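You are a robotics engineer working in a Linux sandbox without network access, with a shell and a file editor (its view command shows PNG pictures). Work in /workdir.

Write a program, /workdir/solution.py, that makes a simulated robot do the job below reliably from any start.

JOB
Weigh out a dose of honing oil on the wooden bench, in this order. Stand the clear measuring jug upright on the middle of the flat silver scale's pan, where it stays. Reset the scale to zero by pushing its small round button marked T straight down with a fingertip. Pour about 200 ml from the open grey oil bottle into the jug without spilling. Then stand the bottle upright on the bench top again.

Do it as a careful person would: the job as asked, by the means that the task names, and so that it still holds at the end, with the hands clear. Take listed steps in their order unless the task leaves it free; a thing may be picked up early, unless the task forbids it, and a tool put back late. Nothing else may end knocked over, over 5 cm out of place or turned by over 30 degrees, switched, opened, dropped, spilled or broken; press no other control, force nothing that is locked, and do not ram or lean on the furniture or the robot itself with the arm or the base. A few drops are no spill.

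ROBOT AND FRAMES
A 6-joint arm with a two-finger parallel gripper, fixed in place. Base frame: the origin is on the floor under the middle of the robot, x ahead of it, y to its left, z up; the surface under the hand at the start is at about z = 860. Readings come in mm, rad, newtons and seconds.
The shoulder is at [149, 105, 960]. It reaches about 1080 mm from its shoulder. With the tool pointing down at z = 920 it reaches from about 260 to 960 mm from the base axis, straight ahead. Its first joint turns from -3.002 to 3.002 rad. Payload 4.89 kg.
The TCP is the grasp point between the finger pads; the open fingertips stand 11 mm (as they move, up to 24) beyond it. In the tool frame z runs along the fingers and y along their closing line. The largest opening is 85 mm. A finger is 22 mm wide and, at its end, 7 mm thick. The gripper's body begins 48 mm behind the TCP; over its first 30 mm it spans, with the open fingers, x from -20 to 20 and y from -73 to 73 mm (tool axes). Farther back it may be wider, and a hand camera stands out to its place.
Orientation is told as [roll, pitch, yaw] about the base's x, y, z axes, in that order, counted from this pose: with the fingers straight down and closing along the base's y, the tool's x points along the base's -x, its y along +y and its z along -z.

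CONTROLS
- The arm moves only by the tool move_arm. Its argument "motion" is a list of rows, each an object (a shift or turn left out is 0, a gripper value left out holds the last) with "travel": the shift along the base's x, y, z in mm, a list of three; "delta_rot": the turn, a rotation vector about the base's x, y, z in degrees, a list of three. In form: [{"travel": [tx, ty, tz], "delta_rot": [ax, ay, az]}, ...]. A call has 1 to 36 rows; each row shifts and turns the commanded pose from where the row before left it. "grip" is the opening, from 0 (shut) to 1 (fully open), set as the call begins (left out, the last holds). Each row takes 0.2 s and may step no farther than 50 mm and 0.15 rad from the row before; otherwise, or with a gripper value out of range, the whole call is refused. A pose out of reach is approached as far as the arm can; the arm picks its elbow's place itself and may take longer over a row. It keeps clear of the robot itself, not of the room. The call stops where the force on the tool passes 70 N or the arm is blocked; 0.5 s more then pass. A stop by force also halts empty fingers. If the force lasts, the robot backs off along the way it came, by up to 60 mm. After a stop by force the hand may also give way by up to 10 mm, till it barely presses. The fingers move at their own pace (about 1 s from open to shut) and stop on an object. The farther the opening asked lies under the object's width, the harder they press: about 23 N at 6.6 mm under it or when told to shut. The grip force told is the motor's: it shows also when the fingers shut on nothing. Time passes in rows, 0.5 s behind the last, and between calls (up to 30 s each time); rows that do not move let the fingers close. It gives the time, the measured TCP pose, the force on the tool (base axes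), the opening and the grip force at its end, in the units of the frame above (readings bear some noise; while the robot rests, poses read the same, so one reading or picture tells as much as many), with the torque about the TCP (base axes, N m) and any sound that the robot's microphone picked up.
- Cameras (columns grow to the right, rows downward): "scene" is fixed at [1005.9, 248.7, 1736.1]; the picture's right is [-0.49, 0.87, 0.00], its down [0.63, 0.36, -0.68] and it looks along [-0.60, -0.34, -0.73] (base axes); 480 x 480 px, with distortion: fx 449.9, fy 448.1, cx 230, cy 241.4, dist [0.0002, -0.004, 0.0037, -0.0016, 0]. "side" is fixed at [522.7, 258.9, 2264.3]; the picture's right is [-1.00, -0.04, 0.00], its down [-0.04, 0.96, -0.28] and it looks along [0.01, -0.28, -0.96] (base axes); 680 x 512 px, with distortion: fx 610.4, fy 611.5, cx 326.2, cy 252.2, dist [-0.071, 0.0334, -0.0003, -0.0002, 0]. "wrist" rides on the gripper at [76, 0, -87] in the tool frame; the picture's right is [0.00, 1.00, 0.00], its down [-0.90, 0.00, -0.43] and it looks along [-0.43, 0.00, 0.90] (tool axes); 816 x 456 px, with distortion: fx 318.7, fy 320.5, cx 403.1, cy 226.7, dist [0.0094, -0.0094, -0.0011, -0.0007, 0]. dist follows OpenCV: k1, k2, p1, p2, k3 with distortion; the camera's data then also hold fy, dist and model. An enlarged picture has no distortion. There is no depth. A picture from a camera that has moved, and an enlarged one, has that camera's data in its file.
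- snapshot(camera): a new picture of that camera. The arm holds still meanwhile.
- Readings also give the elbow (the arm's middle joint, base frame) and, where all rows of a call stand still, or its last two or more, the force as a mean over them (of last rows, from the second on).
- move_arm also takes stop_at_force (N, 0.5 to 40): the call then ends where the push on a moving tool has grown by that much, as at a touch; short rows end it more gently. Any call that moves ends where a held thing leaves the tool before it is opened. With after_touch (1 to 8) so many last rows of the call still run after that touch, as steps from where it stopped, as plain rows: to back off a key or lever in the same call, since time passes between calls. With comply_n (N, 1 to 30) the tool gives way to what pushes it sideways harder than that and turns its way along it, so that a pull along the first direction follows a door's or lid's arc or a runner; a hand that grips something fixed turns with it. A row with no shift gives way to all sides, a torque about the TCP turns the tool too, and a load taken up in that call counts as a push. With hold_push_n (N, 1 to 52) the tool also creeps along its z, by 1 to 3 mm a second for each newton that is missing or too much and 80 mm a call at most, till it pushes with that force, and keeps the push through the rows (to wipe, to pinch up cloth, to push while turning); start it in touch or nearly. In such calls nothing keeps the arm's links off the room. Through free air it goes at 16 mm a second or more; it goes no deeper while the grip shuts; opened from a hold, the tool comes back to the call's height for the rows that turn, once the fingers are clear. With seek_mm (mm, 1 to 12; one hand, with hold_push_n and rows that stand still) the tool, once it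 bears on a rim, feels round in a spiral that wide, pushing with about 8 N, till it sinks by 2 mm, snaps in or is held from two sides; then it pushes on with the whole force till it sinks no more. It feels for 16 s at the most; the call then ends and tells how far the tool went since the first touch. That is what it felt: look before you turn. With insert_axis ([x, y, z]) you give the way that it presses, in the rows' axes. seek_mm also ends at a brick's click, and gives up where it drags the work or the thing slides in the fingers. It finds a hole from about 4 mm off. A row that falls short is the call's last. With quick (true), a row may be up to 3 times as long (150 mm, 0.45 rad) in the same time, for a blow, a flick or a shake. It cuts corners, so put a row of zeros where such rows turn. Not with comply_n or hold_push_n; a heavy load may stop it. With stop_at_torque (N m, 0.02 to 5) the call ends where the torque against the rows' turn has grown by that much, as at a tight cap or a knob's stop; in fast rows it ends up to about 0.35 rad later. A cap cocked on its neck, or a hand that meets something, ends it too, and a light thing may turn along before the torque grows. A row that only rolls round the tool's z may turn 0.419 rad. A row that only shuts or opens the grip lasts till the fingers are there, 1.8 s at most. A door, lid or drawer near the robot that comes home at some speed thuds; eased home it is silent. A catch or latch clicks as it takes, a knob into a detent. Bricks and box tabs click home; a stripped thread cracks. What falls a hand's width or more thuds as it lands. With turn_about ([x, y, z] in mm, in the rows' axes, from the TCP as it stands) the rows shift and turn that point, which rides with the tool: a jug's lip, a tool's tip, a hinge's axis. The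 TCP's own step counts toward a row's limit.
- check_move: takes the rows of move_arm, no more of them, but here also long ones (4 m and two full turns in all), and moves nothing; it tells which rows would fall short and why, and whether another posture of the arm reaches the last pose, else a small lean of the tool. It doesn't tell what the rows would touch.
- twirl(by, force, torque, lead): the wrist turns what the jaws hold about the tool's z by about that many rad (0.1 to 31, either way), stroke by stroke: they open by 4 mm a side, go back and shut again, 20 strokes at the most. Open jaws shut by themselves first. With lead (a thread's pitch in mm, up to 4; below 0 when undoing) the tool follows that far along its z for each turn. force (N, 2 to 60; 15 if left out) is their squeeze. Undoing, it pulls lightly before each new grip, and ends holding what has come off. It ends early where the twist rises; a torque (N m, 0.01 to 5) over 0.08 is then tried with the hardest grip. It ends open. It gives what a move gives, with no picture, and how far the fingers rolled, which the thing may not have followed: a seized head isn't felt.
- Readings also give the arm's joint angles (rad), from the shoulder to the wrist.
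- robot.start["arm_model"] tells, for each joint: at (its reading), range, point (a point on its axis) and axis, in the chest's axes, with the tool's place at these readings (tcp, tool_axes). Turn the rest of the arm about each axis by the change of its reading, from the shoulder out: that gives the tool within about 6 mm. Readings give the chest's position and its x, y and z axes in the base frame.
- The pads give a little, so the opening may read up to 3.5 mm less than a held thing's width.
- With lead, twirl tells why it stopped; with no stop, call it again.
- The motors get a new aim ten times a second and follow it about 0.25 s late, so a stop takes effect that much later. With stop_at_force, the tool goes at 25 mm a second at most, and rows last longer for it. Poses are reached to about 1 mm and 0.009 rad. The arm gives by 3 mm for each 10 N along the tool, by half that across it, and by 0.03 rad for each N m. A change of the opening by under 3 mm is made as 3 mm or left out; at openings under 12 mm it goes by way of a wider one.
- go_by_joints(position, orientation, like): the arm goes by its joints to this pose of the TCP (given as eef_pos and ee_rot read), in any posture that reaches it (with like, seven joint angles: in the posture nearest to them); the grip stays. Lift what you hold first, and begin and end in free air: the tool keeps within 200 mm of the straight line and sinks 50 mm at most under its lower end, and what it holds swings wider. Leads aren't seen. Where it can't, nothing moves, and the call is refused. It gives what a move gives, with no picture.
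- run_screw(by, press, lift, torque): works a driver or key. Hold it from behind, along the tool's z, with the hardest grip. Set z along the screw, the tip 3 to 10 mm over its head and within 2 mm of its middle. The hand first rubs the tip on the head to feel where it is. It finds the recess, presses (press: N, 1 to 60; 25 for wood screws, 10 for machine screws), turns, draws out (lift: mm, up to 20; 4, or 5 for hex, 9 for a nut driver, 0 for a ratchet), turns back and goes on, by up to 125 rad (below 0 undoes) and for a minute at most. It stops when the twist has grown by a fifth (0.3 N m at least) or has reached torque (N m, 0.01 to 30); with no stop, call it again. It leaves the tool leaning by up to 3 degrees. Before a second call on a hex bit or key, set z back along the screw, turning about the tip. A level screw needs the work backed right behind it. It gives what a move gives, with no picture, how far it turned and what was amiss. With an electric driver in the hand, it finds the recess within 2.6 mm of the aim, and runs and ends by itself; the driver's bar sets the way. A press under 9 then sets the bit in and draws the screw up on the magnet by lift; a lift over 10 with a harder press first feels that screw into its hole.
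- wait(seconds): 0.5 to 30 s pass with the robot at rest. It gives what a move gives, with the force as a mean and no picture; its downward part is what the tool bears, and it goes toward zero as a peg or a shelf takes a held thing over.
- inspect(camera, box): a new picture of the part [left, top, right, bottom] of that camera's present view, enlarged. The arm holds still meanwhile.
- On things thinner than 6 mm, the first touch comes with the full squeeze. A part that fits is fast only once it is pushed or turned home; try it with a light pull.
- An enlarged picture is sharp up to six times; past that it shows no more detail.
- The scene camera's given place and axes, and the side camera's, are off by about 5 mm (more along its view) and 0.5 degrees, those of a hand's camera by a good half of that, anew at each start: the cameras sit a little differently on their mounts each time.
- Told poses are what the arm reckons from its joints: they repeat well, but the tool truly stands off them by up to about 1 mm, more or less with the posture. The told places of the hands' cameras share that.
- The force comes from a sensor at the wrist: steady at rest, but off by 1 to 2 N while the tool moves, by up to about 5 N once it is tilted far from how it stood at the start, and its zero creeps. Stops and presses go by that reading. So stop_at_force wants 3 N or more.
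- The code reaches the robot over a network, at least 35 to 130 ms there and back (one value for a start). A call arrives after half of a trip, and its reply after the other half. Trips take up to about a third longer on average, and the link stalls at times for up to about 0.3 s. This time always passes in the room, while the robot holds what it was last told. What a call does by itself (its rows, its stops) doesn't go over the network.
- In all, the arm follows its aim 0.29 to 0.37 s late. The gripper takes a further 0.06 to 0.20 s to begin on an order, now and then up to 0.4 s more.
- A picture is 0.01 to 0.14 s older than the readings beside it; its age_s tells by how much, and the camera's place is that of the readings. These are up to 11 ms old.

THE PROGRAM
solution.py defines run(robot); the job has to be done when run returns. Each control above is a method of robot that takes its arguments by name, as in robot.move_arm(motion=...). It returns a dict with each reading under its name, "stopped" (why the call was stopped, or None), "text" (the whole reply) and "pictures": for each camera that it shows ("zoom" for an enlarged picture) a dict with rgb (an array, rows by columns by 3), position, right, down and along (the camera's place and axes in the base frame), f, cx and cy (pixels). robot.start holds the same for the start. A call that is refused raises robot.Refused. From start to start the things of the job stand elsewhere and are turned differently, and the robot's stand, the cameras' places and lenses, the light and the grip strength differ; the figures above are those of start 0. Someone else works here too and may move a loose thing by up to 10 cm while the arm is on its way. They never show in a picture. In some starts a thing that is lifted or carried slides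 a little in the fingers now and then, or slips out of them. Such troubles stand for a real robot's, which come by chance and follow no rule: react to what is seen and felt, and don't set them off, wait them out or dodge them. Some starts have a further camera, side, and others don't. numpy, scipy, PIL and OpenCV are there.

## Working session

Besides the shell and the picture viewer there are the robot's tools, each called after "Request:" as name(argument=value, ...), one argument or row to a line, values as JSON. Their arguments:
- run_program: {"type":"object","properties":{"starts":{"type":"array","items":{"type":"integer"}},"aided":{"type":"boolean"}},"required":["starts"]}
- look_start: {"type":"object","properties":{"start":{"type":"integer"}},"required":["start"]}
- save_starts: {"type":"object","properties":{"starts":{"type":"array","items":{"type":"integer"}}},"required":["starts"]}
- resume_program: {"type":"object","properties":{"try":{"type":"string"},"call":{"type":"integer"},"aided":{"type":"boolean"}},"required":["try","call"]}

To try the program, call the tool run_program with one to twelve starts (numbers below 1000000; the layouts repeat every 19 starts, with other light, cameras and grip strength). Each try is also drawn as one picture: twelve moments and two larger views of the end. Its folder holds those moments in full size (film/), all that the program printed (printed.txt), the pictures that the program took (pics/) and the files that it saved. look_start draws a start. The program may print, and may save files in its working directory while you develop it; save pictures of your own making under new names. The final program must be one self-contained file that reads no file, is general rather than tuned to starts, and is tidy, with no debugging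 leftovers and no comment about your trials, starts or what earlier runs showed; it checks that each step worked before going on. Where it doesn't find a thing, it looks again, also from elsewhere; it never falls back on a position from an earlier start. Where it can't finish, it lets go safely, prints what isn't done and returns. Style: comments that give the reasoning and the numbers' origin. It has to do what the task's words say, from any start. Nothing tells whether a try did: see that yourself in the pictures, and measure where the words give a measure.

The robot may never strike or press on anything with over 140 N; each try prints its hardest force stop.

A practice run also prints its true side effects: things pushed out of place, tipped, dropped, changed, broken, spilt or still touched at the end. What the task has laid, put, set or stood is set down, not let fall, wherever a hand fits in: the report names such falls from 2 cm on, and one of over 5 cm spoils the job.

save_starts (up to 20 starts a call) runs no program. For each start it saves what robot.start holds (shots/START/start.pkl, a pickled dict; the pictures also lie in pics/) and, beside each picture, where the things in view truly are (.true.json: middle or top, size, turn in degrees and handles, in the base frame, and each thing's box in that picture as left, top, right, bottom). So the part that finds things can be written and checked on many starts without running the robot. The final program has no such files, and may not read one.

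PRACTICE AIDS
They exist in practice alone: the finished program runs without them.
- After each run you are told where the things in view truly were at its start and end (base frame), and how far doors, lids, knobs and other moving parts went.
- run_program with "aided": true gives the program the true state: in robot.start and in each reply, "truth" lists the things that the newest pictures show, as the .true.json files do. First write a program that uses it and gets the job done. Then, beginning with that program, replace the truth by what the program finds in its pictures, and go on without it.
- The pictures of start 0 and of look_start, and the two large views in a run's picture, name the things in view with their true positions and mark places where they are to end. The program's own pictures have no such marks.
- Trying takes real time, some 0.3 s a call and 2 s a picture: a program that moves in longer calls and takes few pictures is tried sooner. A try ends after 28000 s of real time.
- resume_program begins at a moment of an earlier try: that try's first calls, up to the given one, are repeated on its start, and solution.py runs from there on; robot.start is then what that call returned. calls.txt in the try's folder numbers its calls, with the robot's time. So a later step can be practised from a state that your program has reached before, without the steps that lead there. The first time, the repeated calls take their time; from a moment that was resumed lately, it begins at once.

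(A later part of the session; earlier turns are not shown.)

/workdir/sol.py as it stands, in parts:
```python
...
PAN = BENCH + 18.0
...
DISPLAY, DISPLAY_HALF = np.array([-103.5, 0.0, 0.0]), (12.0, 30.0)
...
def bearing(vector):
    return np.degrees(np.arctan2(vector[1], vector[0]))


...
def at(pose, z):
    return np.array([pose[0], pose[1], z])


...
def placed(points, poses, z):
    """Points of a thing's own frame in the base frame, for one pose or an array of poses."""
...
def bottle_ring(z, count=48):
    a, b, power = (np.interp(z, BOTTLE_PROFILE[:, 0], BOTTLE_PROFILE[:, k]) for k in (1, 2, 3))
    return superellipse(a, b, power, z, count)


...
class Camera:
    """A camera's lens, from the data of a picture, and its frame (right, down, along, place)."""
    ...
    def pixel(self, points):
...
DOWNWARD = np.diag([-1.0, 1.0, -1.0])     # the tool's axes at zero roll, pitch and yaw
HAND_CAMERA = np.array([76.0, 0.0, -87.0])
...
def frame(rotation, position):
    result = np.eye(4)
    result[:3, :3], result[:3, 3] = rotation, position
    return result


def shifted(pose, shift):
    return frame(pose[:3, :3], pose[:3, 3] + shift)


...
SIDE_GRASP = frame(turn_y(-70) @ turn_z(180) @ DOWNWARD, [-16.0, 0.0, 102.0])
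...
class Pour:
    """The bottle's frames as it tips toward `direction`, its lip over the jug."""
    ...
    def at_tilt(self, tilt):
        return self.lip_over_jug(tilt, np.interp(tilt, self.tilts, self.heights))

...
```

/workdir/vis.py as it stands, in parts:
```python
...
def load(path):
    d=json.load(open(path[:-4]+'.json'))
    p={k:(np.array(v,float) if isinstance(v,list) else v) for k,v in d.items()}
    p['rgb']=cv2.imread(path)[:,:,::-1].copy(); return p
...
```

Request:
run_program(
  starts=[300,301,302,303,304,305,306,307,308,309,310,311],
  aided=true,
)

```text
start 300: the program ran to its end; ended at 205 s after 159 calls; force stops 0; side effects: none; picture: runs/025_start300/film.png
truly, at the start (base frame, mm): measuring jug middle [501.0, -456.0, 932.0], turned -128.0 degrees; parts scale pan top [743.0, -80.0, 878.0], turned -90.0 degrees; parts scale tare button middle [639.0, -135.0, 879.0], slid to -0.0 (shut 0.0, open 2.0); honing oil bottle middle [391.0, 73.0, 971.0], turned 70.0 degrees; checking bench top top [740.0, -80.0, 860.0], turned 90.0 degrees
truly, at the end (base frame, mm): measuring jug middle [752.0, -92.0, 950.0], turned -45.0 degrees; parts scale pan top [743.0, -80.0, 878.0], turned -90.0 degrees; parts scale tare button middle [639.0, -135.0, 879.0], slid to -0.0 (shut 0.0, open 2.0); honing oil bottle middle [543.0, -26.0, 971.0], turned 55.0 degrees; checking bench top top [740.0, -80.0, 860.0], turned 90.0 degrees; gauge plunger middle [903.0, -80.0, 1056.0], slid to -0.0 (shut 0.0, open 28.0); parts scale middle [725.0, -80.0, 869.0], turned -90.0 degrees; honed gear blank middle [766.0, 155.0, 884.0], turned 110.0 degrees; honed gear blank middle [864.0, 155.0, 884.0], turned -20.0 degrees
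truly, parts that move: parts scale tare button slides from 0 (shut) to 2 (open) mm: -0 at the start, -0 to -0 on the way, -0 at the end; gauge plunger slides from 0 (shut) to 28 (open) mm: -0 at the start, -0 to -0 on the way, -0 at the end; top bench drawer slides from 0 (shut) to 420 (open) mm: 0 at the start, 0 to 0 on the way, 0 at the end; demagnetiser switch turns from 0 (shut) to 90 (open) degrees: 0 at the start, 0 to 0 on the way, 0 at the end
DONE 179
robot time 204.3 calls 159 real 1135 cpu 10 offset [ 1.34  0.7  -1.5 ]
{'move_arm': (72, 814), 'snapshot': (49, 150), 'inspect': (38, 162)}

start 301: the program ran to its end; ended at 206 s after 179 calls; force stops 0; side effects: none; picture: runs/025_start301/film.png
truly, at the start (base frame, mm): measuring jug middle [564.0, -469.0, 932.0], turned 80.0 degrees; parts scale pan top [718.0, -133.0, 878.0], turned -90.0 degrees; parts scale tare button middle [614.0, -188.0, 879.0], slid to -0.0 (shut 0.0, open 2.0); honing oil bottle middle [490.0, -45.0, 971.0], turned -41.0 degrees; checking bench top top [790.0, -80.0, 860.0], turned 90.0 degrees
truly, at the end (base frame, mm): measuring jug middle [729.0, -143.0, 950.0], turned -44.0 degrees; parts scale pan top [718.0, -133.0, 878.0], turned -90.0 degrees; parts scale tare button middle [614.0, -188.0, 879.0], slid to -0.0 (shut 0.0, open 2.0); honing oil bottle middle [524.0, -70.0, 971.0], turned -125.0 degrees; checking bench top top [790.0, -80.0, 860.0], turned 90.0 degrees; gauge plunger middle [953.0, -80.0, 1056.0], slid to -0.0 (shut 0.0, open 28.0); parts scale middle [700.0, -133.0, 869.0], turned -90.0 degrees; honed gear blank middle [741.0, 102.0, 884.0], turned 110.0 degrees; honed gear blank middle [839.0, 102.0, 884.0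], turned -20.0 degrees; green peg tray middle [790.0, -415.0, 893.0], turned -90.0 degrees
truly, parts that move: parts scale tare button slides from 0 (shut) to 2 (open) mm: -0 at the start, -0 to -0 on the way, -0 at the end; gauge plunger slides from 0 (shut) to 28 (open) mm: -0 at the start, -0 to -0 on the way, -0 at the end; top bench drawer slides from 0 (shut) to 420 (open) mm: 0 at the start, 0 to 0 on the way, 0 at the end; demagnetiser switch turns from 0 (shut) to 90 (open) degrees: 0 at the start, 0 to 0 on the way, 0 at the end
DONE 178
robot time 205.4 calls 179 real 1111 cpu 10 offset [-0.67 -2.95  0.  ]
{'move_arm': (85, 796), 'snapshot': (52, 149), 'inspect': (42, 157)}

start 302: the program ran to its end; ended at 187 s after 167 calls; force stops 0; side effects: none; picture: runs/025_start302/film.png
truly, at the start (base frame, mm): measuring jug middle [557.0, -420.0, 932.0], turned 60.0 degrees; parts scale pan top [707.0, -130.0, 878.0], turned -90.0 degrees; parts scale tare button middle [603.0, -185.0, 879.0], slid to -0.0 (shut 0.0, open 2.0); honing oil bottle middle [563.0, 120.0, 971.0], turned -92.0 degrees; checking bench top top [840.0, -130.0, 860.0], turned 90.0 degrees
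truly, at the end (base frame, mm): measuring jug middle [716.0, -141.0, 950.0], turned -44.0 degrees; parts scale pan top [707.0, -130.0, 878.0], turned -90.0 degrees; parts scale tare button middle [603.0, -185.0, 879.0], slid to -0.0 (shut 0.0, open 2.0); honing oil bottle middle [514.0, -61.0, 971.0], turned -124.0 degrees; checking bench top top [840.0, -130.0, 860.0], turned 90.0 degrees; gauge plunger middle [1003.0, -130.0, 1056.0], slid to -0.0 (shut 0.0, open 28.0); parts scale middle [689.0, -130.0, 869.0], turned -90.0 degrees; honed gear blank middle [730.0, 105.0, 884.0], turned 110.0 degrees; honed gear blank middle [828.0, 105.0, 884.0], turned -20.0 degrees
truly, parts that move: parts scale tare button slides from 0 (shut) to 2 (open) mm: -0 at the start, -0 to -0 on the way, -0 at the end; gauge plunger slides from 0 (shut) to 28 (open) mm: -0 at the start, -0 to -0 on the way, -0 at the end; top bench drawer slides from 0 (shut) to 420 (open) mm: 0 at the start, 0 to 0 on the way, 0 at the end; demagnetiser switch turns from 0 (shut) to 90 (open) degrees: 0 at the start, 0 to 0 on the way, 0 at the end
DONE 188
robot time 186.8 calls 167 real 1108 cpu 10 offset [ 1.78 -1.75  3.  ]
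{'move_arm': (76, 797), 'snapshot': (51, 146), 'inspect': (40, 156)}

start 303: the program ran to its end; ended at 249 s after 191 calls; force stops 0; side effects: none; picture: runs/025_start303/film.png
truly, at the start (base frame, mm): measuring jug middle [476.0, -480.0, 932.0], turned 84.0 degrees; parts scale pan top [718.0, -178.0, 878.0], turned -90.0 degrees; parts scale tare button middle [614.0, -233.0, 879.0], slid to -0.0 (shut 0.0, open 2.0); honing oil bottle middle [533.0, 110.0, 971.0], turned -177.0 degrees; checking bench top top [790.0, -130.0, 860.0], turned 90.0 degrees
truly, at the end (base frame, mm): measuring jug middle [730.0, -186.0, 950.0], turned -30.0 degrees; parts scale pan top [721.0, -175.0, 878.0], turned -91.0 degrees; parts scale tare button middle [615.0, -228.0, 879.0], slid to -0.0 (shut 0.0, open 2.0); honing oil bottle middle [519.0, -121.0, 971.0], turned -125.0 degrees; checking bench top top [790.0, -130.0, 860.0], turned 90.0 degrees; gauge plunger middle [953.0, -130.0, 1056.0], slid to -0.0 (shut 0.0, open 28.0); parts scale middle [703.0, -175.0, 869.0], turned -91.0 degrees; honed gear blank middle [741.0, 57.0, 884.0], turned 110.0 degrees; honed gear blank middle [839.0, 57.0, 884.0], turned -20.0 degrees; green peg tray middle [790.0, -465.0, 893.0], turned -90.0 degrees
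truly, parts that move: parts scale tare button slides from 0 (shut) to 2 (open) mm: -0 at the start, -0 to -0 on the way, -0 at the end; gauge plunger slides from 0 (shut) to 28 (open) mm: -0 at the start, -0 to -0 on the way, -0 at the end; top bench drawer slides from 0 (shut) to 420 (open) mm: 0 at the start, 0 to 0 on the way, 0 at the end; demagnetiser switch turns from 0 (shut) to 90 (open) degrees: 0 at the start, 0 to 0 on the way, 0 at the end
DONE 179
robot time 248.7 calls 191 real 1169 cpu 11 offset [-2.01  2.74  3.  ]
{'move_arm': (96, 812), 'snapshot': (53, 172), 'inspect': (42, 175)}

start 304: the program ran to its end; ended at 202 s after 156 calls; force stops 0; side effects: none; picture: runs/025_start304/film.png
truly, at the start (base frame, mm): measuring jug middle [503.0, -449.0, 932.0], turned 89.0 degrees; parts scale pan top [718.0, -206.0, 878.0], turned -90.0 degrees; parts scale tare button middle [614.0, -261.0, 879.0], slid to -0.0 (shut 0.0, open 2.0); honing oil bottle middle [600.0, 195.0, 971.0], turned -109.0 degrees; checking bench top top [790.0, -180.0, 860.0], turned 90.0 degrees
truly, at the end (base frame, mm): measuring jug middle [728.0, -217.0, 950.0], turned -44.0 degrees; parts scale pan top [718.0, -206.0, 878.0], turned -90.0 degrees; parts scale tare button middle [614.0, -261.0, 879.0], slid to -0.0 (shut 0.0, open 2.0); honing oil bottle middle [519.0, -153.0, 971.0], turned -125.0 degrees; checking bench top top [790.0, -180.0, 860.0], turned 90.0 degrees; gauge plunger middle [953.0, -180.0, 1056.0], slid to -0.0 (shut 0.0, open 28.0); parts scale middle [700.0, -206.0, 869.0], turned -90.0 degrees; honed gear blank middle [741.0, 29.0, 884.0], turned 110.0 degrees; honed gear blank middle [839.0, 29.0, 884.0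], turned -20.0 degrees
truly, parts that move: parts scale tare button slides from 0 (shut) to 2 (open) mm: -0 at the start, -0 to -0 on the way, -0 at the end; gauge plunger slides from 0 (shut) to 28 (open) mm: -0 at the start, -0 to -0 on the way, -0 at the end; top bench drawer slides from 0 (shut) to 420 (open) mm: 0 at the start, 0 to 0 on the way, 0 at the end; demagnetiser switch turns from 0 (shut) to 90 (open) degrees: 0 at the start, 0 to 0 on the way, 0 at the end
DONE 182
robot time 202.0 calls 156 real 1169 cpu 10 offset [-3.53 -3.7   6.  ]
{'move_arm': (71, 815), 'snapshot': (48, 171), 'inspect': (37, 173)}

start 305: the program ran to its end; ended at 204 s after 176 calls; force stops 0; side effects: none; picture: runs/025_start305/film.png
truly, at the start (base frame, mm): measuring jug middle [449.0, -145.0, 932.0], turned 98.0 degrees; parts scale pan top [704.0, -80.0, 878.0], turned -90.0 degrees; parts scale tare button middle [600.0, -135.0, 879.0], slid to -0.0 (shut 0.0, open 2.0); honing oil bottle middle [594.0, 124.0, 971.0], turned -79.0 degrees; checking bench top top [740.0, -80.0, 860.0], turned 90.0 degrees
truly, at the end (base frame, mm): measuring jug middle [713.0, -90.0, 950.0], turned -44.0 degrees; parts scale pan top [704.0, -80.0, 878.0], turned -90.0 degrees; parts scale tare button middle [600.0, -135.0, 879.0], slid to -0.0 (shut 0.0, open 2.0); honing oil bottle middle [505.0, -25.0, 971.0], turned -124.0 degrees; checking bench top top [740.0, -80.0, 860.0], turned 90.0 degrees; gauge plunger middle [903.0, -80.0, 1056.0], slid to -0.0 (shut 0.0, open 28.0); parts scale middle [686.0, -80.0, 869.0], turned -90.0 degrees; honed gear blank middle [727.0, 155.0, 884.0], turned 110.0 degrees; honed gear blank middle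 [825.0, 155.0, 884.0], turned -20.0 degrees
truly, parts that move: parts scale tare button slides from 0 (shut) to 2 (open) mm: -0 at the start, -0 to -0 on the way, -0 at the end; gauge plunger slides from 0 (shut) to 28 (open) mm: -0 at the start, -0 to -0 on the way, -0 at the end; demagnetiser switch turns from 0 (shut) to 90 (open) degrees: 0 at the start, 0 to 0 on the way, 0 at the end
DONE 181
robot time 204.0 calls 176 real 1140 cpu 10 offset [-3.72  0.64  7.5 ]
{'move_arm': (84, 794), 'snapshot': (51, 160), 'inspect': (41, 175)}

start 306: the program ran to its end; ended at 339 s after 294 calls; force stops 0; side effects: none; picture: runs/025_start306/film.png
truly, at the start (base frame, mm): measuring jug middle [566.0, -470.0, 932.0], turned -150.0 degrees; parts scale pan top [718.0, -83.0, 878.0], turned -90.0 degrees; parts scale tare button middle [614.0, -138.0, 879.0], slid to -0.0 (shut 0.0, open 2.0); honing oil bottle middle [465.0, 197.0, 971.0], turned 138.0 degrees; checking bench top top [790.0, -130.0, 860.0], turned 90.0 degrees
truly, at the end (base frame, mm): measuring jug middle [725.0, -96.0, 950.0], turned -59.0 degrees; parts scale pan top [718.0, -83.0, 878.0], turned -90.0 degrees; parts scale tare button middle [614.0, -138.0, 879.0], slid to -0.0 (shut 0.0, open 2.0); honing oil bottle middle [521.0, -26.0, 971.0], turned 56.0 degrees; checking bench top top [790.0, -130.0, 860.0], turned 90.0 degrees; gauge plunger middle [953.0, -130.0, 1056.0], slid to -0.0 (shut 0.0, open 28.0); parts scale middle [700.0, -83.0, 869.0], turned -90.0 degrees; honed gear blank middle [741.0, 152.0, 884.0], turned 110.0 degrees; honed gear blank middle [839.0, 152.0, 884.0], turned -20.0 degrees
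truly, parts that move: parts scale tare button slides from 0 (shut) to 2 (open) mm: -0 at the start, -0 to -0 on the way, -0 at the end; gauge plunger slides from 0 (shut) to 28 (open) mm: -0 at the start, -0 to -0 on the way, -0 at the end; top bench drawer slides from 0 (shut) to 420 (open) mm: 0 at the start, 0 to 0 on the way, 0 at the end; demagnetiser switch turns from 0 (shut) to 90 (open) degrees: 0 at the start, 0 to 0 on the way, 0 at the end
DONE 184
robot time 338.2 calls 294 real 1277 cpu 14 offset [-6.16 -4.96 12.  ]
{'move_arm': (143, 887), 'snapshot': (90, 211), 'inspect': (61, 167)}

start 307: the program ran to its end; ended at 214 s after 182 calls; force stops 0; side effects: none; picture: runs/025_start307/film.png
truly, at the start (base frame, mm): measuring jug middle [529.0, -333.0, 932.0], turned 141.0 degrees; parts scale pan top [810.0, -130.0, 878.0], turned -90.0 degrees; parts scale tare button middle [706.0, -185.0, 879.0], slid to -0.0 (shut 0.0, open 2.0); honing oil bottle middle [679.0, 242.0, 971.0], turned -32.0 degrees; checking bench top top [840.0, -130.0, 860.0], turned 90.0 degrees
truly, at the end (base frame, mm): measuring jug middle [821.0, -141.0, 950.0], turned -46.0 degrees; parts scale pan top [810.0, -130.0, 878.0], turned -90.0 degrees; parts scale tare button middle [706.0, -185.0, 879.0], slid to -0.0 (shut 0.0, open 2.0); honing oil bottle middle [619.0, -65.0, 971.0], turned -126.0 degrees; checking bench top top [840.0, -130.0, 860.0], turned 90.0 degrees; gauge plunger middle [1003.0, -130.0, 1056.0], slid to -0.0 (shut 0.0, open 28.0); parts scale middle [792.0, -130.0, 869.0], turned -90.0 degrees; honed gear blank middle [833.0, 105.0, 884.0], turned 110.0 degrees; honed gear blank middle [931.0, 105.0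, 884.0], turned -20.0 degrees
truly, parts that move: parts scale tare button slides from 0 (shut) to 2 (open) mm: -0 at the start, -0 to -0 on the way, -0 at the end; gauge plunger slides from 0 (shut) to 28 (open) mm: -0 at the start, -0 to -0 on the way, -0 at the end; top bench drawer slides from 0 (shut) to 420 (open) mm: 0 at the start, 0 to 0 on the way, 0 at the end; demagnetiser switch turns from 0 (shut) to 90 (open) degrees: 0 at the start, 0 to 0 on the way, 0 at the end
DONE 178
robot time 214.0 calls 182 real 1072 cpu 10 offset [3.88 0.05 1.5 ]
{'move_arm': (86, 782), 'snapshot': (53, 136), 'inspect': (43, 146)}

start 308: the program ran to its end; ended at 202 s after 180 calls; force stops 0; side effects: none; picture: runs/025_start308/film.png
truly, at the start (base frame, mm): measuring jug middle [509.0, -403.0, 932.0], turned 68.0 degrees; parts scale pan top [590.0, -180.0, 878.0], turned -90.0 degrees; parts scale tare button middle [486.0, -235.0, 879.0], slid to -0.0 (shut 0.0, open 2.0); honing oil bottle middle [391.0, 8.0, 971.0], turned -60.0 degrees; checking bench top top [740.0, -180.0, 860.0], turned 90.0 degrees
truly, at the end (base frame, mm): measuring jug middle [601.0, -191.0, 950.0], turned -43.0 degrees; parts scale pan top [590.0, -180.0, 878.0], turned -90.0 degrees; parts scale tare button middle [486.0, -235.0, 879.0], slid to -0.0 (shut 0.0, open 2.0); honing oil bottle middle [407.0, -41.0, 971.0], turned -118.0 degrees; checking bench top top [740.0, -180.0, 860.0], turned 90.0 degrees; parts scale middle [572.0, -180.0, 869.0], turned -90.0 degrees; gauge plunger middle [903.0, -180.0, 1056.0], slid to -0.0 (shut 0.0, open 28.0); honed gear blank middle [613.0, 55.0, 884.0], turned 110.0 degrees; honed gear blank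 middle [711.0, 55.0, 884.0], turned -20.0 degrees
truly, parts that move: parts scale tare button slides from 0 (shut) to 2 (open) mm: -0 at the start, -0 to -0 on the way, -0 at the end; gauge plunger slides from 0 (shut) to 28 (open) mm: -0 at the start, -0 to -0 on the way, -0 at the end; demagnetiser switch turns from 0 (shut) to 90 (open) degrees: 0 at the start, 0 to 0 on the way, 0 at the end; top bench drawer slides from 0 (shut) to 420 (open) mm: 0 at the start, 0 to 0 on the way, 0 at the end
DONE 180
robot time 201.4 calls 180 real 1126 cpu 10 offset [ 3.04  0.53 -3.  ]
{'move_arm': (88, 811), 'snapshot': (51, 148), 'inspect': (41, 157)}

start 309: the program ran to its end; ended at 184 s after 151 calls; force stops 0; side effects: none; picture: runs/025_start309/film.png
truly, at the start (base frame, mm): measuring jug middle [547.0, -497.0, 932.0], turned 82.0 degrees; parts scale pan top [665.0, -130.0, 878.0], turned -90.0 degrees; parts scale tare button middle [561.0, -185.0, 879.0], slid to -0.0 (shut 0.0, open 2.0); honing oil bottle middle [496.0, 298.0, 971.0], turned -41.0 degrees; checking bench top top [790.0, -130.0, 860.0], turned 90.0 degrees; parts scale middle [647.0, -130.0, 869.0], turned -90.0 degrees
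truly, at the end (base frame, mm): measuring jug middle [678.0, -138.0, 950.0], turned -30.0 degrees; parts scale pan top [665.0, -130.0, 878.0], turned -90.0 degrees; parts scale tare button middle [561.0, -185.0, 879.0], slid to -0.0 (shut 0.0, open 2.0); honing oil bottle middle [466.0, -75.0, 971.0], turned -126.0 degrees; checking bench top top [790.0, -130.0, 860.0], turned 90.0 degrees; gauge plunger middle [953.0, -130.0, 1056.0], slid to -0.0 (shut 0.0, open 28.0); parts scale middle [647.0, -130.0, 869.0], turned -90.0 degrees; honed gear blank middle [688.0, 105.0, 884.0], turned 110.0 degrees; honed gear blank middle [786.0, 105.0, 884.0], turned -20.0 degrees
truly, parts that move: parts scale tare button slides from 0 (shut) to 2 (open) mm: -0 at the start, -0 to -0 on the way, -0 at the end; gauge plunger slides from 0 (shut) to 28 (open) mm: -0 at the start, -0 to -0 on the way, -0 at the end; top bench drawer slides from 0 (shut) to 420 (open) mm: 0 at the start, 0 to 0 on the way, 0 at the end; demagnetiser switch turns from 0 (shut) to 90 (open) degrees: 0 at the start, 0 to 0 on the way, 0 at the end
DONE 178
robot time 183.3 calls 151 real 1108 cpu 9 offset [-4.45 -2.84 10.5 ]
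{'move_arm': (69, 793), 'snapshot': (46, 144), 'inspect': (36, 164)}

start 310: the program ran to its end; ended at 194 s after 176 calls; force stops 0; side effects: none; picture: runs/025_start310/film.png
truly, at the start (base frame, mm): measuring jug middle [473.0, -374.0, 932.0], turned -13.0 degrees; parts scale pan top [718.0, -143.0, 878.0], turned -90.0 degrees; parts scale tare button middle [614.0, -198.0, 879.0], slid to -0.0 (shut 0.0, open 2.0); honing oil bottle middle [491.0, -127.0, 971.0], turned 137.0 degrees; checking bench top top [790.0, -80.0, 860.0], turned 90.0 degrees
truly, at the end (base frame, mm): measuring jug middle [730.0, -150.0, 950.0], turned -27.0 degrees; parts scale pan top [718.0, -143.0, 878.0], turned -90.0 degrees; parts scale tare button middle [614.0, -198.0, 879.0], slid to -0.0 (shut 0.0, open 2.0); honing oil bottle middle [516.0, -90.0, 971.0], turned 56.0 degrees; checking bench top top [790.0, -80.0, 860.0], turned 90.0 degrees; gauge plunger middle [953.0, -80.0, 1056.0], slid to -0.0 (shut 0.0, open 28.0); parts scale middle [700.0, -143.0, 869.0], turned -90.0 degrees; honed gear blank middle [741.0, 92.0, 884.0], turned 110.0 degrees; honed gear blank middle [839.0, 92.0, 884.0], turned -20.0 degrees; green peg tray middle [790.0, -415.0, 893.0], turned -90.0 degrees
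truly, parts that move: parts scale tare button slides from 0 (shut) to 2 (open) mm: -0 at the start, -0 to -0 on the way, -0 at the end; gauge plunger slides from 0 (shut) to 28 (open) mm: -0 at the start, -0 to -0 on the way, -0 at the end; top bench drawer slides from 0 (shut) to 420 (open) mm: 0 at the start, 0 to 0 on the way, 0 at the end; demagnetiser switch turns from 0 (shut) to 90 (open) degrees: 0 at the start, 0 to 0 on the way, 0 at the end
DONE 179
robot time 193.9 calls 176 real 1084 cpu 10 offset [-1.55 -4.13  3.  ]
{'move_arm': (84, 794), 'snapshot': (51, 133), 'inspect': (41, 148)}

start 311: the program ran to its end; ended at 183 s after 148 calls; force stops 0; side effects: none; picture: runs/025_start311/film.png
truly, at the start (base frame, mm): measuring jug middle [449.0, -417.0, 932.0], turned 80.0 degrees; parts scale pan top [791.0, -130.0, 878.0], turned -90.0 degrees; parts scale tare button middle [687.0, -185.0, 879.0], slid to -0.0 (shut 0.0, open 2.0); honing oil bottle middle [678.0, 87.0, 971.0], turned -109.0 degrees; checking bench top top [790.0, -130.0, 860.0], turned 90.0 degrees
truly, at the end (base frame, mm): measuring jug middle [800.0, -139.0, 950.0], turned -45.0 degrees; parts scale pan top [791.0, -130.0, 878.0], turned -90.0 degrees; parts scale tare button middle [687.0, -185.0, 879.0], slid to -0.0 (shut 0.0, open 2.0); honing oil bottle middle [591.0, -74.0, 971.0], turned -124.0 degrees; checking bench top top [790.0, -130.0, 860.0], turned 90.0 degrees; gauge plunger middle [953.0, -130.0, 1056.0], slid to -0.0 (shut 0.0, open 28.0); parts scale middle [773.0, -130.0, 869.0], turned -90.0 degrees; honed gear blank middle [814.0, 105.0, 884.0], turned 110.0 degrees; honed gear blank middle [912.0, 105.0, 884.0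], turned -20.0 degrees
truly, parts that move: parts scale tare button slides from 0 (shut) to 2 (open) mm: -0 at the start, -0 to -0 on the way, -0 at the end; gauge plunger slides from 0 (shut) to 28 (open) mm: -0 at the start, -0 to -0 on the way, -0 at the end; top bench drawer slides from 0 (shut) to 420 (open) mm: 0 at the start, 0 to 0 on the way, 0 at the end; demagnetiser switch turns from 0 (shut) to 90 (open) degrees: 0 at the start, 0 to 0 on the way, 0 at the end
DONE 182
robot time 182.4 calls 148 real 1092 cpu 10 offset [ 1.54 -0.5   1.5 ]
{'move_arm': (68, 775), 'snapshot': (45, 146), 'inspect': (35, 161)}
```

```bash
cd /workdir && ./story.sh runs/025_* | cut -c1-260; cut -c1-230 runs/025_start303/log.txt | sed -n 20,75p
```

```text
025_start300 |moved-jug |JUG |click 0g |SIDE u0.35 h8 179g
025_start301 |JUG |click 0g |NECK 0g |SIDE u0.42 down(tilt 4 foot 859.0) 178g
025_start302 |moved-jug |JUG |click 0g |SIDE u0.41 down(tilt 4 foot 859.0) 188g
025_start303 |JUG carry-stop |JUG |click 0g |NECK 0g |SIDE u0.34 179g
025_start304 |moved-jug |JUG |click 0g |SIDE u0.27 182g
025_start305 |JUG |click 0g |NECK 0g |SIDE u0.4 181g
025_start306 |JUG |click 0g |NECK 0g |SIDE u0.26 Noneg 0g |SIDE u0.27 Noneg 0g |SIDE u0.28 down(tilt 3 foot 859.0) 184g
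025_start307 |JUG |click 0g |NECK 0g |SIDE u0.37 h9 h10 h11 h9 down(tilt 6 foot 858.0) 178g
025_start308 |JUG |click 0g |NECK 0g |SIDE u0.39 180g
025_start309 |JUG |click 0g |SIDE u0.32 178g
025_start310 |JUG |click 0g |NECK 0g |SIDE u0.36 179g
025_start311 |JUG |click 0g |SIDE u0.37 182g
16 enlarged<look_at<locate inspect
   fit bottle [532.3 109.3   2.8] 0.46
   look bottle [530.3 106.6   4.6] -> [532.3 109.3   2.8] err (array([-0.7, -0.7]), np.float64(-0.2))
17 follow<travel<look_at<locate<place_jug 16 t 30.6 [512.1, -499.4, 1186.1] F [0.3, 1.1, 0.0] M [-0.15, 0.06, 0.03] gap 85.3 0.2    
18 wide<look_at<locate<place_jug snapshot
19 enlarged<look_at<locate<place_jug inspect
   fit jug [ 473.  -495.5   84. ] 0.43
   look jug [ 471.  -498.5   84. ] -> [ 473.  -495.5   84. ] err (array([-1.33,  0.41]), np.float64(0.0))
20 follow<travel<take<move<place_jug 15 t 35.7 [532.2, -500.7, 1039.7] F [0.2, 0.0, 0.0] M [0.0, 0.05, 0.02] gap 42.5 0.0     jug [-15.  52. 111.] tilt 0 foot 860.0
21 wide<take<move<place_jug snapshot
   still jug [ 2.5  0.  -3. ] 0.2 True
22 follow<take<move<place_jug 14 t 39.7 [528.2, -501.4, 972.5] F [0.0, 0.3, 0.4] M [-0.06, 0.01, 0.01] gap 42.5 0.1     jug [-16.  52.  43.] tilt 0 foot 860.0
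23 grip<take<move<place_jug 1 t 41.6 [528.1, -501.2, 972.4] F [0.39, 0.52, 0.35] M [-0.06, 0.08, -0.02] gap 5.0 20.0     jug [-15.  53.  43.] tilt 0 foot 860.0
24 follow<carry<move<place_jug 4 t 43.2 [528.1, -501.2, 996.8] F [0.0, 0.2, -1.8] M [-0.06, -0.08, 0.0] gap 5.0 20.4     jug [-15.  51.  44.] tilt 1 foot 882.0
25 follow<carry<move<place_jug 16 t 47.9 [570.0, -415.2, 996.8] F [-0.3, -1.0, -0.6] M [0.06, 0.03, 0.03] gap 2.9 17.7     jug [-15.  50.  67.] tilt 0 foot 860.0
26 follow<carry<move<place_jug 16 t 51.8 [590.3, -355.3, 1015.3] F [0.1, 0.2, -1.8] M [-0.13, 0.03, 0.02] gap 2.9 17.7  stopped in row 12: the force on the tool changed by as much as was ask   jug [-15.  49.  75.] tilt 2 foot 869.
27 follow<carry<set_down<move<place_jug 3 t 53.2 [589.1, -355.5, 1038.6] F [0.3, 0.1, -2.3] M [-0.08, 0.04, 0.0] gap 2.9 17.7     jug [-14.  49.  75.] tilt 1 foot 893.0
28 follow<carry<set_down<move<place_jug 2 t 54.5 [582.0, -365.1, 1039.4] F [0.4, 0.5, -2.2] M [-0.14, 0.06, 0.01] gap 2.9 17.1     jug [-14.  49.  74.] tilt 1 foot 894.0
29 follow<shift<set_down<move<place_jug 15 t 57.5 [581.6, -364.9, 1003.1] F [0.1, 0.1, -0.9] M [-0.03, -0.03, 0.0] gap 2.9 17.8  stopped in row 12: the force on the tool changed by as much as was ask   jug [-15.  50.  73.] tilt 0 
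30 grip<set_down<move<place_jug 1 t 58.9 [581.6, -365.0, 1003.2] F [0.39, 0.18, -0.25] M [-0.08, 0.03, 0.01] gap 42.8 0.1     jug [-14.  49.  74.] tilt 0 foot 860.0
31 follow<set_down<move<place_jug 5 t 60.7 [583.8, -368.7, 1069.8] F [-0.1, 0.5, -0.6] M [-0.05, 0.02, -0.01] gap 42.8 0.1    
32 follow<travel<look_at<locate<place_jug 6 t 62.7 [603.9, -312.8, 1186.0] F [-0.3, 0.2, -0.2] M [-0.01, -0.04, 0.0] gap 85.3 0.0    
33 wide<look_at<locate<place_jug snapshot
34 enlarged<look_at<locate<place_jug inspect
   fit jug [ 561.36 -313.      9.  ] 0.43
   look jug [ 562.86 -312.5    19.77] -> [ 561.36 -313.      9.  ] err (array([ 0.16, -0.5 ]), np.float64(0.0))
35 follow<travel<take<move<place_jug 6 t 65.9 [570.4, -372.1, 1039.9] F [0.2, -0.4, -0.1] M [0.07, 0.04, -0.01] gap 42.8 0.1     jug [-16.  53. 111.] tilt 0 foot 860.0
36 wide<take<move<place_jug snapshot
   still jug [ -1.5  -1.  336. ] 0.21 True
37 follow<take<move<place_jug 14 t 69.7 [571.1, -368.0, 972.8] F [-0.2, 0.2, 0.0] M [-0.02, -0.03, 0.02] gap 42.8 0.0     jug [-15.  54.  44.] tilt 0 foot 860.0
38 grip<take<move<place_jug 1 t 71.3 [571.1, -368.0, 972.9] F [-0.06, 0.02, 0.0] M [0.05, -0.02, 0.02] gap 5.0 19.9     jug [-15.  53.  43.] tilt 0 foot 860.0
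39 follow<carry<move<place_jug 6 t 73.3 [570.0, -367.8, 1014.7] F [-0.1, -0.1, -2.3] M [-0.07, -0.01, -0.02] gap 5.0 19.9     jug [-15.  53.  45.] tilt 1 foot 899.0
40 follow<carry<move<place_jug 8 t 76.8 [618.4, -323.8, 1014.5] F [-0.1, -0.3, -2.1] M [-0.05, -0.02, 0.01] gap 5.0 20.2     jug [-15.  52.  45.] tilt 1 foot 900.0
41 follow<carry<move<place_jug 8 t 79.8 [640.2, -273.1, 1015.6] F [0.1, -0.6, -2.2] M [0.0, 0.04, -0.01] gap 5.0 20.3     jug [-15.  53.  45.] tilt 1 foot 900.0
42 follow<carry<move<place_jug 8 t 83.3 [689.0, -226.6, 1014.8] F [-0.3, -0.5, -1.9] M [0.01, 0.01, 0.0] gap 5.0 21.1     jug [-14.  53.  44.] tilt 1 foot 900.0
43 follow<shift<set_down<move<place_jug 5 t 85.1 [689.0, -226.7, 998.1] F [0.1, -0.2, -1.6] M [-0.03, 0.08, 0.01] gap 5.0 20.0     jug [-15.  53.  44.] tilt 1 foot 884.0
44 follow<shift<set_down<move<place_jug 16 t 87.1 [689.4, -227.3, 990.7] F [0.0, 0.0, 0.0] M [0.01, 0.01, 0.03] gap 5.0 19.9  stopped in row 7: the force on the tool changed by as much as was aske   jug [-14.  53.  44.] tilt 0 foo
45 grip<set_down<move<place_jug 1 t 88.7 [689.4, -227.3, 990.7] F [0.07, -0.2, -0.32] M [0.05, -0.01, 0.03] gap 42.8 0.1     jug [-14.  53.  44.] tilt 0 foot 878.0
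46 follow<set_down<move<place_jug 5 t 90.5 [686.4, -230.4, 1057.4] F [-0.2, -0.3, -0.7] M [0.05, -0.01, 0.0] gap 42.8 0.1     jug [-15.  53. 111.] tilt 0 foot 878.0
47 follow<travel<look_at<locate<place_jug 13 t 93.9 [748.7, -152.1, 1186.0] F [-0.3, -0.3, 0.7] M [0.04, -0.05, 0.0] gap 85.3 0.0    
48 wide<look_at<locate<place_jug snapshot
49 enlarged<look_at<locate<place_jug inspect
   fit jug [ 715.95 -180.27  330.  ] 0.3
   look jug [ 717.45 -178.27  -30.02] -> [ 715.95 -180.27  330.  ] err (array([-0.19, -2.27]), np.float64(0.0))
50 follow<travel<look_at<locate<place_jug 7 t 96.5 [723.4, -178.1, 1198.7] F [0.5, 0.3, -0.9] M [-0.02, 0.11, 0.0] gap 85.3 0.2    
51 wide<look_at<locate<place_jug snapshot
52 enlarged<look_at<locate<place_jug inspect
   fit scale [ 719.67 -175.45   -1.2 ] 0.48
   look scale [ 716.97 -178.25    0.2 ] -> [ 719.67 -175.45   -1.2 ] err (array([-1.33, -0.45]), np.float64(-0.2))
53 follow<travel<press<tare 8 t 100.2 [613.6, -228.3, 1054.1] F [0.5, 0.0, 0.2] M [0.0, 0.07, 0.01] gap 0.0 17.9    
54 follow<press<tare 29 t 106.8 [614.3, -228.8, 909.8] F [0.4, -0.4, 0.0] M [0.04, 0.07, 0.02] gap 0.0 17.8     jug [-123.  -14.  -40.] tilt 0 foot 878.0
55 press<tare 16 t 110.8 [614.0, -228.7, 913.8] F [0.0, -0.3, -0.5] M [0.05, 0.0, -0.01] gap 0.0 17.2 click    jug [-123.  -14.  -36.] tilt 0 foot 878.0
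56 follow<press<tare 7 t 113.0 [613.2, -228.6, 1074.3] F [-0.4, -0.1, -0.5] M [0.02, -0.03, 0.0] gap 0.0 17.8    
57 follow<travel<look_at<locate<place_jug<tare 7 t 115.2 [747.1, -153.2, 1185.9] F [-0.2, -0.4, 0.3] M [0.05, -0.06, 0.0] gap 85.3 0.1    
58 wide<look_at<locate<place_jug<tare snapshot
59 enlarged<look_at<locate<place_jug<tare inspect
```

```bash
cd /workdir && grep -n "read_display\|look\b\|under" runs/025_start306/log.txt | cut -c1-170 | head -70; cat > t41.py <<'EOF'
import pickle,sys,numpy as np,cv2
D=pickle.load(open(sys.argv[1]+'/pics.pkl','rb'))
P=[(i,d) for i,d in enumerate(D) if d[0].startswith('enlarged<display<dose')]
print([i for i,d in P])
sel=[P[int(k)] for k in sys.argv[2:]]
ims=[cv2.resize(d[1]['rgb'],(400,400*d[1]['rgb'].shape[0]//d[1]['rgb'].shape[1])) for i,d in sel]
h=max(i.shape[0] for i in ims)
ims=[np.pad(i,((0,h-i.shape[0]),(0,0),(0,0))) for i in ims]
cv2.imwrite('v/a.png',np.hstack(ims)[...,::-1])
EOF
python t41.py runs/025_start306 0 2 3 6
```

```text
11:   look scale [714.2 -78.3   0. ] -> [712.3 -77.4   0.2] err (array([-5.7,  5.6]), np.float64(0.2))
17:   look scale [712.  -77.4  -0.2] -> [725.5 -84.9  -0.4] err (array([ 7.5, -1.9]), np.float64(-0.4))
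22:   look bottle [461.  203.  136.8] -> [464.  196.7 138. ] err (array([-1. , -0.3]), np.float64(0.0))
27:   look jug [ 574. -461.  208.] -> [ 578.5 -462.5  209. ] err (array([-1.36, -0.5 ]), np.float64(-1.0))
45:   look jug [717.98 -81.94 -59.99] -> [718.48 -82.44 300.  ] err (array([ 1.72, -0.16]), np.float64(-1.0))
50:   look scale [718.08 -82.35  -0.2 ] -> [717.78 -82.85  -0.4 ] err (array([-0.22,  0.15]), np.float64(-0.4))
59:   look jug [718.48 -82.44 300.  ] -> [716.98 -82.94 302.  ] err (array([ 0.22, -0.66]), np.float64(1.0))
64:   look scale [717.78 -82.85  -0.4 ] -> [718.08 -82.75  -0.4 ] err (array([0.08, 0.25]), np.float64(-0.4))
69:   look scale [718.08 -82.75  -0.4 ] -> [717.78 -82.75  -0.2 ] err (array([-0.22,  0.25]), np.float64(-0.2))
71:      read_display (0, 'tilt', 60.6)
76:   look bottle [464.  196.7 138. ] -> [464.3 196.7 138. ] err (array([-0.7, -0.3]), np.float64(0.0))
94:   look bottle [464.65 196.1   79.81] -> [463.25 195.4   79.6 ] err (array([-0.75, -1.6 ]), np.float64(-0.4))
99:   look jug [716.98 -82.94 302.  ] -> [716.98 -84.44 301.  ] err (array([ 0.22, -2.16]), np.float64(0.0))
104:   look scale [717.78 -82.75  -0.2 ] -> [718.08 -82.65  -0.2 ] err (array([0.08, 0.35]), np.float64(-0.2))
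109:   look scale [718.08 -82.65  -0.2 ] -> [717.78 -82.95  -0.2 ] err (array([-0.22,  0.05]), np.float64(-0.2))
111:      read_display (0, 'tilt', 60.7)
130:94 wide<jug_under_bottle<pour_once<pour_oil snapshot
131:   under 0.26 True
147:      read_display (None, 'tilt', 62.9)
155:      read_display (None, 'tilt', 63.3)
160:      read_display (None, 'tilt', 62.3)
171:   look bottle [516.58 -30.59  55.5 ] -> [516.28 -30.59  55.4 ] err (array([-0.72, -0.59]), np.float64(-0.6))
176:   look jug [716.98 -84.44 301.  ] -> [716.98 -84.44 301.  ] err (array([ 0.22, -2.16]), np.float64(0.0))
181:   look scale [717.78 -82.95  -0.2 ] -> [718.08 -82.55  -0.2 ] err (array([0.08, 0.45]), np.float64(-0.2))
186:   look scale [718.08 -82.55  -0.2 ] -> [717.78 -82.35  -0.2 ] err (array([-0.22,  0.65]), np.float64(-0.2))
188:      read_display (0, 'tilt', 60.2)
207:146 wide<jug_under_bottle<pour_once<pour_oil snapshot
208:   under 0.27 True
224:      read_display (9, 'tilt', 63.0)
229:      read_display (0, 'tilt', 64.0)
234:      read_display (None, 'tilt', 62.7)
242:      read_display (9, 'tilt', 63.2)
247:      read_display (0, 'tilt', 63.9)
252:      read_display (None, 'tilt', 63.0)
260:      read_display (None, 'tilt', 62.9)
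271:   look bottle [516.09 -30.22  54.77] -> [516.39 -29.92  55.  ] err (array([-0.61, -0.92]), np.float64(-1.0))
276:   look jug [716.98 -84.44 301.  ] -> [716.98 -83.94 300.  ] err (array([ 0.22, -1.66]), np.float64(-1.0))
281:   look scale [717.78 -82.35  -0.2 ] -> [718.08 -82.65  -0.2 ] err (array([0.08, 0.35]), np.float64(-0.2))
286:   look scale [718.08 -82.65  -0.2 ] -> [717.78 -82.45  -0.2 ] err (array([-0.22,  0.55]), np.float64(-0.2))
288:      read_display (0, 'tilt', 60.6)
307:212 wide<jug_under_bottle<pour_once<pour_oil snapshot
308:   under 0.28 True
324:      read_display (0, 'tilt', 63.1)
329:      read_display (0, 'tilt', 64.9)
334:      read_display (0, 'tilt', 66.9)
339:      read_display (0, 'tilt', 69.1)
344:      read_display (0, 'tilt', 70.9)
349:      read_display (0, 'tilt', 73.1)
354:      read_display (3, 'tilt', 75.4)
359:      read_display (15, 'tilt', 75.6)
364:      read_display (30, 'tilt', 77.0)
369:      read_display (47, 'tilt', 77.7)
374:      read_display (59, 'tilt', 78.0)
379:      read_display (75, 'tilt', 79.1)
384:      read_display (94, 'tilt', 79.8)
389:      read_display (111, 'tilt', 80.6)
394:      read_display (128, 'tilt', 81.1)
399:      read_display (145, 'tilt', 81.5)
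404:      read_display (159, 'tilt', 82.2)
409:      read_display (172, 'tilt', 82.3)
414:      read_display (184, 'tilt', 82.4)
424:   look bottle [517.38 -30.26  55.38] -> [520.68 -26.86  55.4 ] err (array([-0.32, -0.86]), np.float64(-0.6))
429:   look jug [716.98 -83.94 300.  ] -> [716.98 -83.94 300.  ] err (array([ 0.22, -1.66]), np.float64(-1.0))
434:   look scale [717.78 -82.45  -0.2 ] -> [718.48 -82.45  -0.2 ] err (array([0.48, 0.55]), np.float64(-0.2))
439:   look scale [718.48 -82.45  -0.2 ] -> [718.18 -82.65  -0.2 ] err (array([0.18, 0.35]), np.float64(-0.2))
441:      read_display (184, 'tilt', 60.6)
[46, 49, 51, 71, 73, 75, 78, 80, 82, 85, 105, 107, 109, 111, 113, 115, 117, 119, 121, 123, 125, 127, 129, 131, 133, 135, 137, 139, 141]
```

View /workdir/v/a.png

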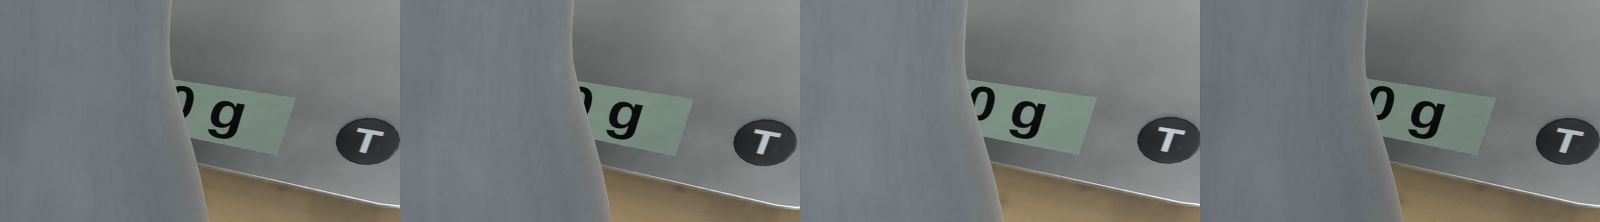

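```bash
cd /workdir && python t41.py runs/025_start306 13 16 23 28
```

```text
[46, 49, 51, 71, 73, 75, 78, 80, 82, 85, 105, 107, 109, 111, 113, 115, 117, 119, 121, 123, 125, 127, 129, 131, 133, 135, 137, 139, 141]
```

View /workdir/v/a.png

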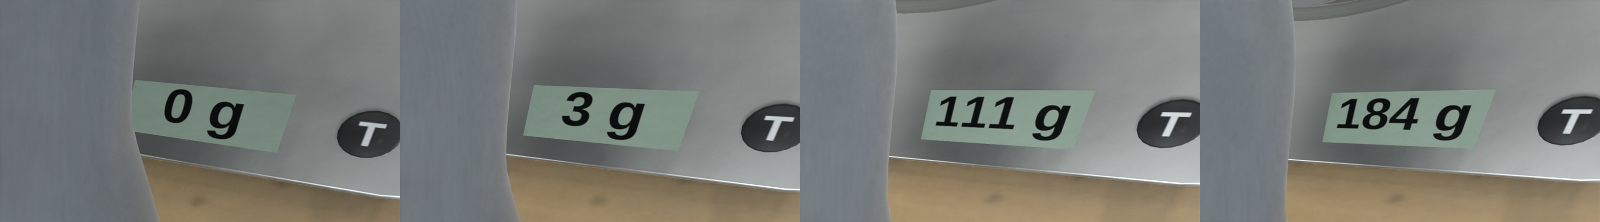

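```bash
cd /workdir && cat > t42.py <<'EOF'
import numpy as np,sol,pickle,cv2,glob,re
from sol import *
D=pickle.load(open('runs/025_start306/pics.pkl','rb'))
lens=next(d[1] for d in D if 'dist' in d[1])
skin=np.vstack([bottle_ring(z,200) for z in np.linspace(0,210,140)])
mount=frame(np.array([[0,1,0],[-.9026,0,-.4305],[-.4305,0,.9026]]).T,HAND_CAMERA)
def margin(direction,tilt,dy,digits=3,corner=-43.,lipoff=15.):
    sol.CORNER=corner; sol.LIP_BEFORE_AXIS=lipoff
    scale=np.array([718.,-83,0]); p=Pour(at(scale,-45),direction)
    B=p.at_tilt(tilt); T=B@SIDE_GRASP; C=T@shifted(mount,[0,dy,0]); eye=C[:3,3]
    S=skin@B[:3,:3].T+B[:3,3]
    S=S[S[:,2]<eye[2]-1]
    # shadow of the bottle on the display plane
    k=(PAN-eye[2])/(S[:,2]-eye[2]); Q=eye+(S-eye)*k[:,None]
    Q=Q[abs(Q[:,0]-(718-103.5))<10]
    left=-83+(digits+1.6)/2*11.5
    px=Camera(lens,C).pixel(placed(DISPLAY,scale,PAN))
    return (Q[:,1].min()-left if len(Q) else 99),px
for corner in (-43,-48,-53):
  for d in (-30,-22,-15,-8,0,8):
    print(corner,d,[[round(margin(d,t,dy,n,corner)[0]) for t,n in((63,1),(69,1),(73,1),(76,2),(79,3),(83,3),(88,3))] for dy in (0,-5,-9)],margin(d,69,0,3,corner)[1].round(),margin(d,86,0,3,corner)[1].round())
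EOF
python t42.py; grep -h "offset" -r runs/02*/printed.txt | sed 's/.*offset//' | tr -d '[]' | python -c "
import sys,numpy as np
a=np.loadtxt(sys.stdin);print(len(a),a.mean(0),a.std(0),a.min(0),a.max(0))"
```

```text
-43 -30 [[57, 71, 80, 81, 82, 90, 99], [39, 53, 62, 63, 64, 72, 81], [25, 39, 48, 49, 50, 58, 68]] [655. 170.] [719.  73.]
-43 -22 [[42, 56, 65, 66, 66, 74, 84], [24, 38, 47, 48, 48, 56, 65], [10, 25, 34, 34, 35, 42, 52]] [629. 171.] [685.  79.]
-43 -15 [[29, 44, 52, 53, 53, 61, 69], [11, 25, 34, 35, 35, 43, 52], [-3, 11, 21, 21, 21, 29, 39]] [608. 170.] [658.  82.]
-43 -8 [[17, 32, 40, 40, 40, 48, 56], [-3, 12, 22, 22, 22, 29, 39], [-17, -2, 8, 8, 8, 16, 26]] [589. 167.] [633.  82.]
-43 0 [[3, 18, 27, 28, 29, 36, 45], [-19, -2, 7, 8, 8, 16, 27], [-34, -18, -8, -6, -6, 3, 12]] [569. 161.] [608.  78.]
-43 8 [[-12, 5, 15, 16, 16, 25, 34], [-35, -18, -6, -6, -4, 5, 14], [-53, -35, -24, -22, -20, -12, 0]] [552. 152.] [587.  71.]
-48 -30 [[68, 84, 94, 96, 97, 107, 118], [50, 65, 75, 77, 78, 87, 98], [37, 52, 61, 63, 64, 73, 84]] [681. 184.] [755.  86.]
-48 -22 [[54, 70, 80, 82, 83, 92, 103], [36, 52, 62, 63, 64, 72, 83], [23, 38, 48, 49, 49, 58, 69]] [653. 184.] [719.  91.]
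-48 -15 [[43, 59, 68, 70, 70, 79, 89], [24, 39, 49, 51, 51, 59, 69], [10, 25, 35, 36, 37, 46, 55]] [631. 181.] [689.  92.]
-48 -8 [[31, 47, 57, 58, 59, 66, 76], [11, 28, 37, 38, 39, 47, 57], [-3, 12, 22, 24, 24, 33, 43]] [610. 177.] [661.  91.]
-48 0 [[19, 35, 45, 46, 47, 56, 66], [-4, 14, 24, 25, 27, 35, 46], [-21, -2, 8, 10, 11, 20, 31]] [589. 170.] [635.  86.]
-48 8 [[5, 24, 35, 37, 37, 47, 59], [-20, 0, 11, 14, 16, 25, 36], [-39, -18, -6, -4, -2, 9, 20]] [571. 160.] [613.  78.]
-53 -30 [[80, 97, 108, 111, 113, 124, 137], [61, 77, 88, 91, 92, 103, 115], [48, 64, 74, 76, 78, 88, 100]] [708. 201.] [794. 101.]
-53 -22 [[66, 84, 95, 98, 99, 109, 122], [48, 65, 76, 77, 79, 89, 100], [34, 50, 61, 63, 64, 73, 85]] [678. 199.] [754. 105.]
-53 -15 [[56, 73, 85, 87, 88, 98, 110], [37, 54, 64, 67, 68, 77, 89], [22, 39, 49, 52, 53, 62, 73]] [653. 195.] [721. 104.]
-53 -8 [[46, 63, 75, 76, 78, 86, 98], [25, 42, 53, 56, 57, 65, 76], [10, 28, 37, 39, 41, 50, 61]] [631. 189.] [691. 102.]
-53 0 [[34, 53, 64, 66, 68, 78, 89], [10, 29, 42, 43, 45, 56, 67], [-6, 13, 25, 26, 29, 39, 51]] [608. 181.] [663.  96.]
-53 8 [[26, 46, 57, 60, 62, 73, 85], [-3, 18, 31, 35, 37, 47, 61], [-22, -1, 12, 16, 19, 30, 42]] [590. 170.] [640.  86.]
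46 [-0.35       -0.2973913   2.47826087] [2.7686498  2.30198065 3.66380137] [-6.16 -5.01 -4.5 ] [ 5.16  5.03 12.  ]
```

```bash
cd /workdir && cat > t43.py <<'EOF'
import pickle,sys,numpy as np,cv2
from sol import *
D=pickle.load(open(sys.argv[1]+'/pics.pkl','rb'))
P=[(i,d) for i,d in enumerate(D) if d[0].startswith('wide<seated<dose')]
sel=[P[int(k)] for k in sys.argv[2:]]
for i,d in sel:
    T=frame(Rotation.from_euler('xyz',d[3]['ee_rot']).as_matrix()@DOWNWARD,d[3]['eef_pos']); B=T@np.linalg.inv(SIDE_GRASP)
    print('tilt',np.degrees(np.arccos(B[2,2])).round(1),'dir',bearing(B[:3,2]).round(1))
cv2.imwrite('v/a.png',np.hstack([d[1]['rgb'] for i,d in sel])[...,::-1])
EOF
python t43.py runs/025_start306 4 -1
```

```text
tilt 62.9 dir -15.0
tilt 82.4 dir -15.3
```

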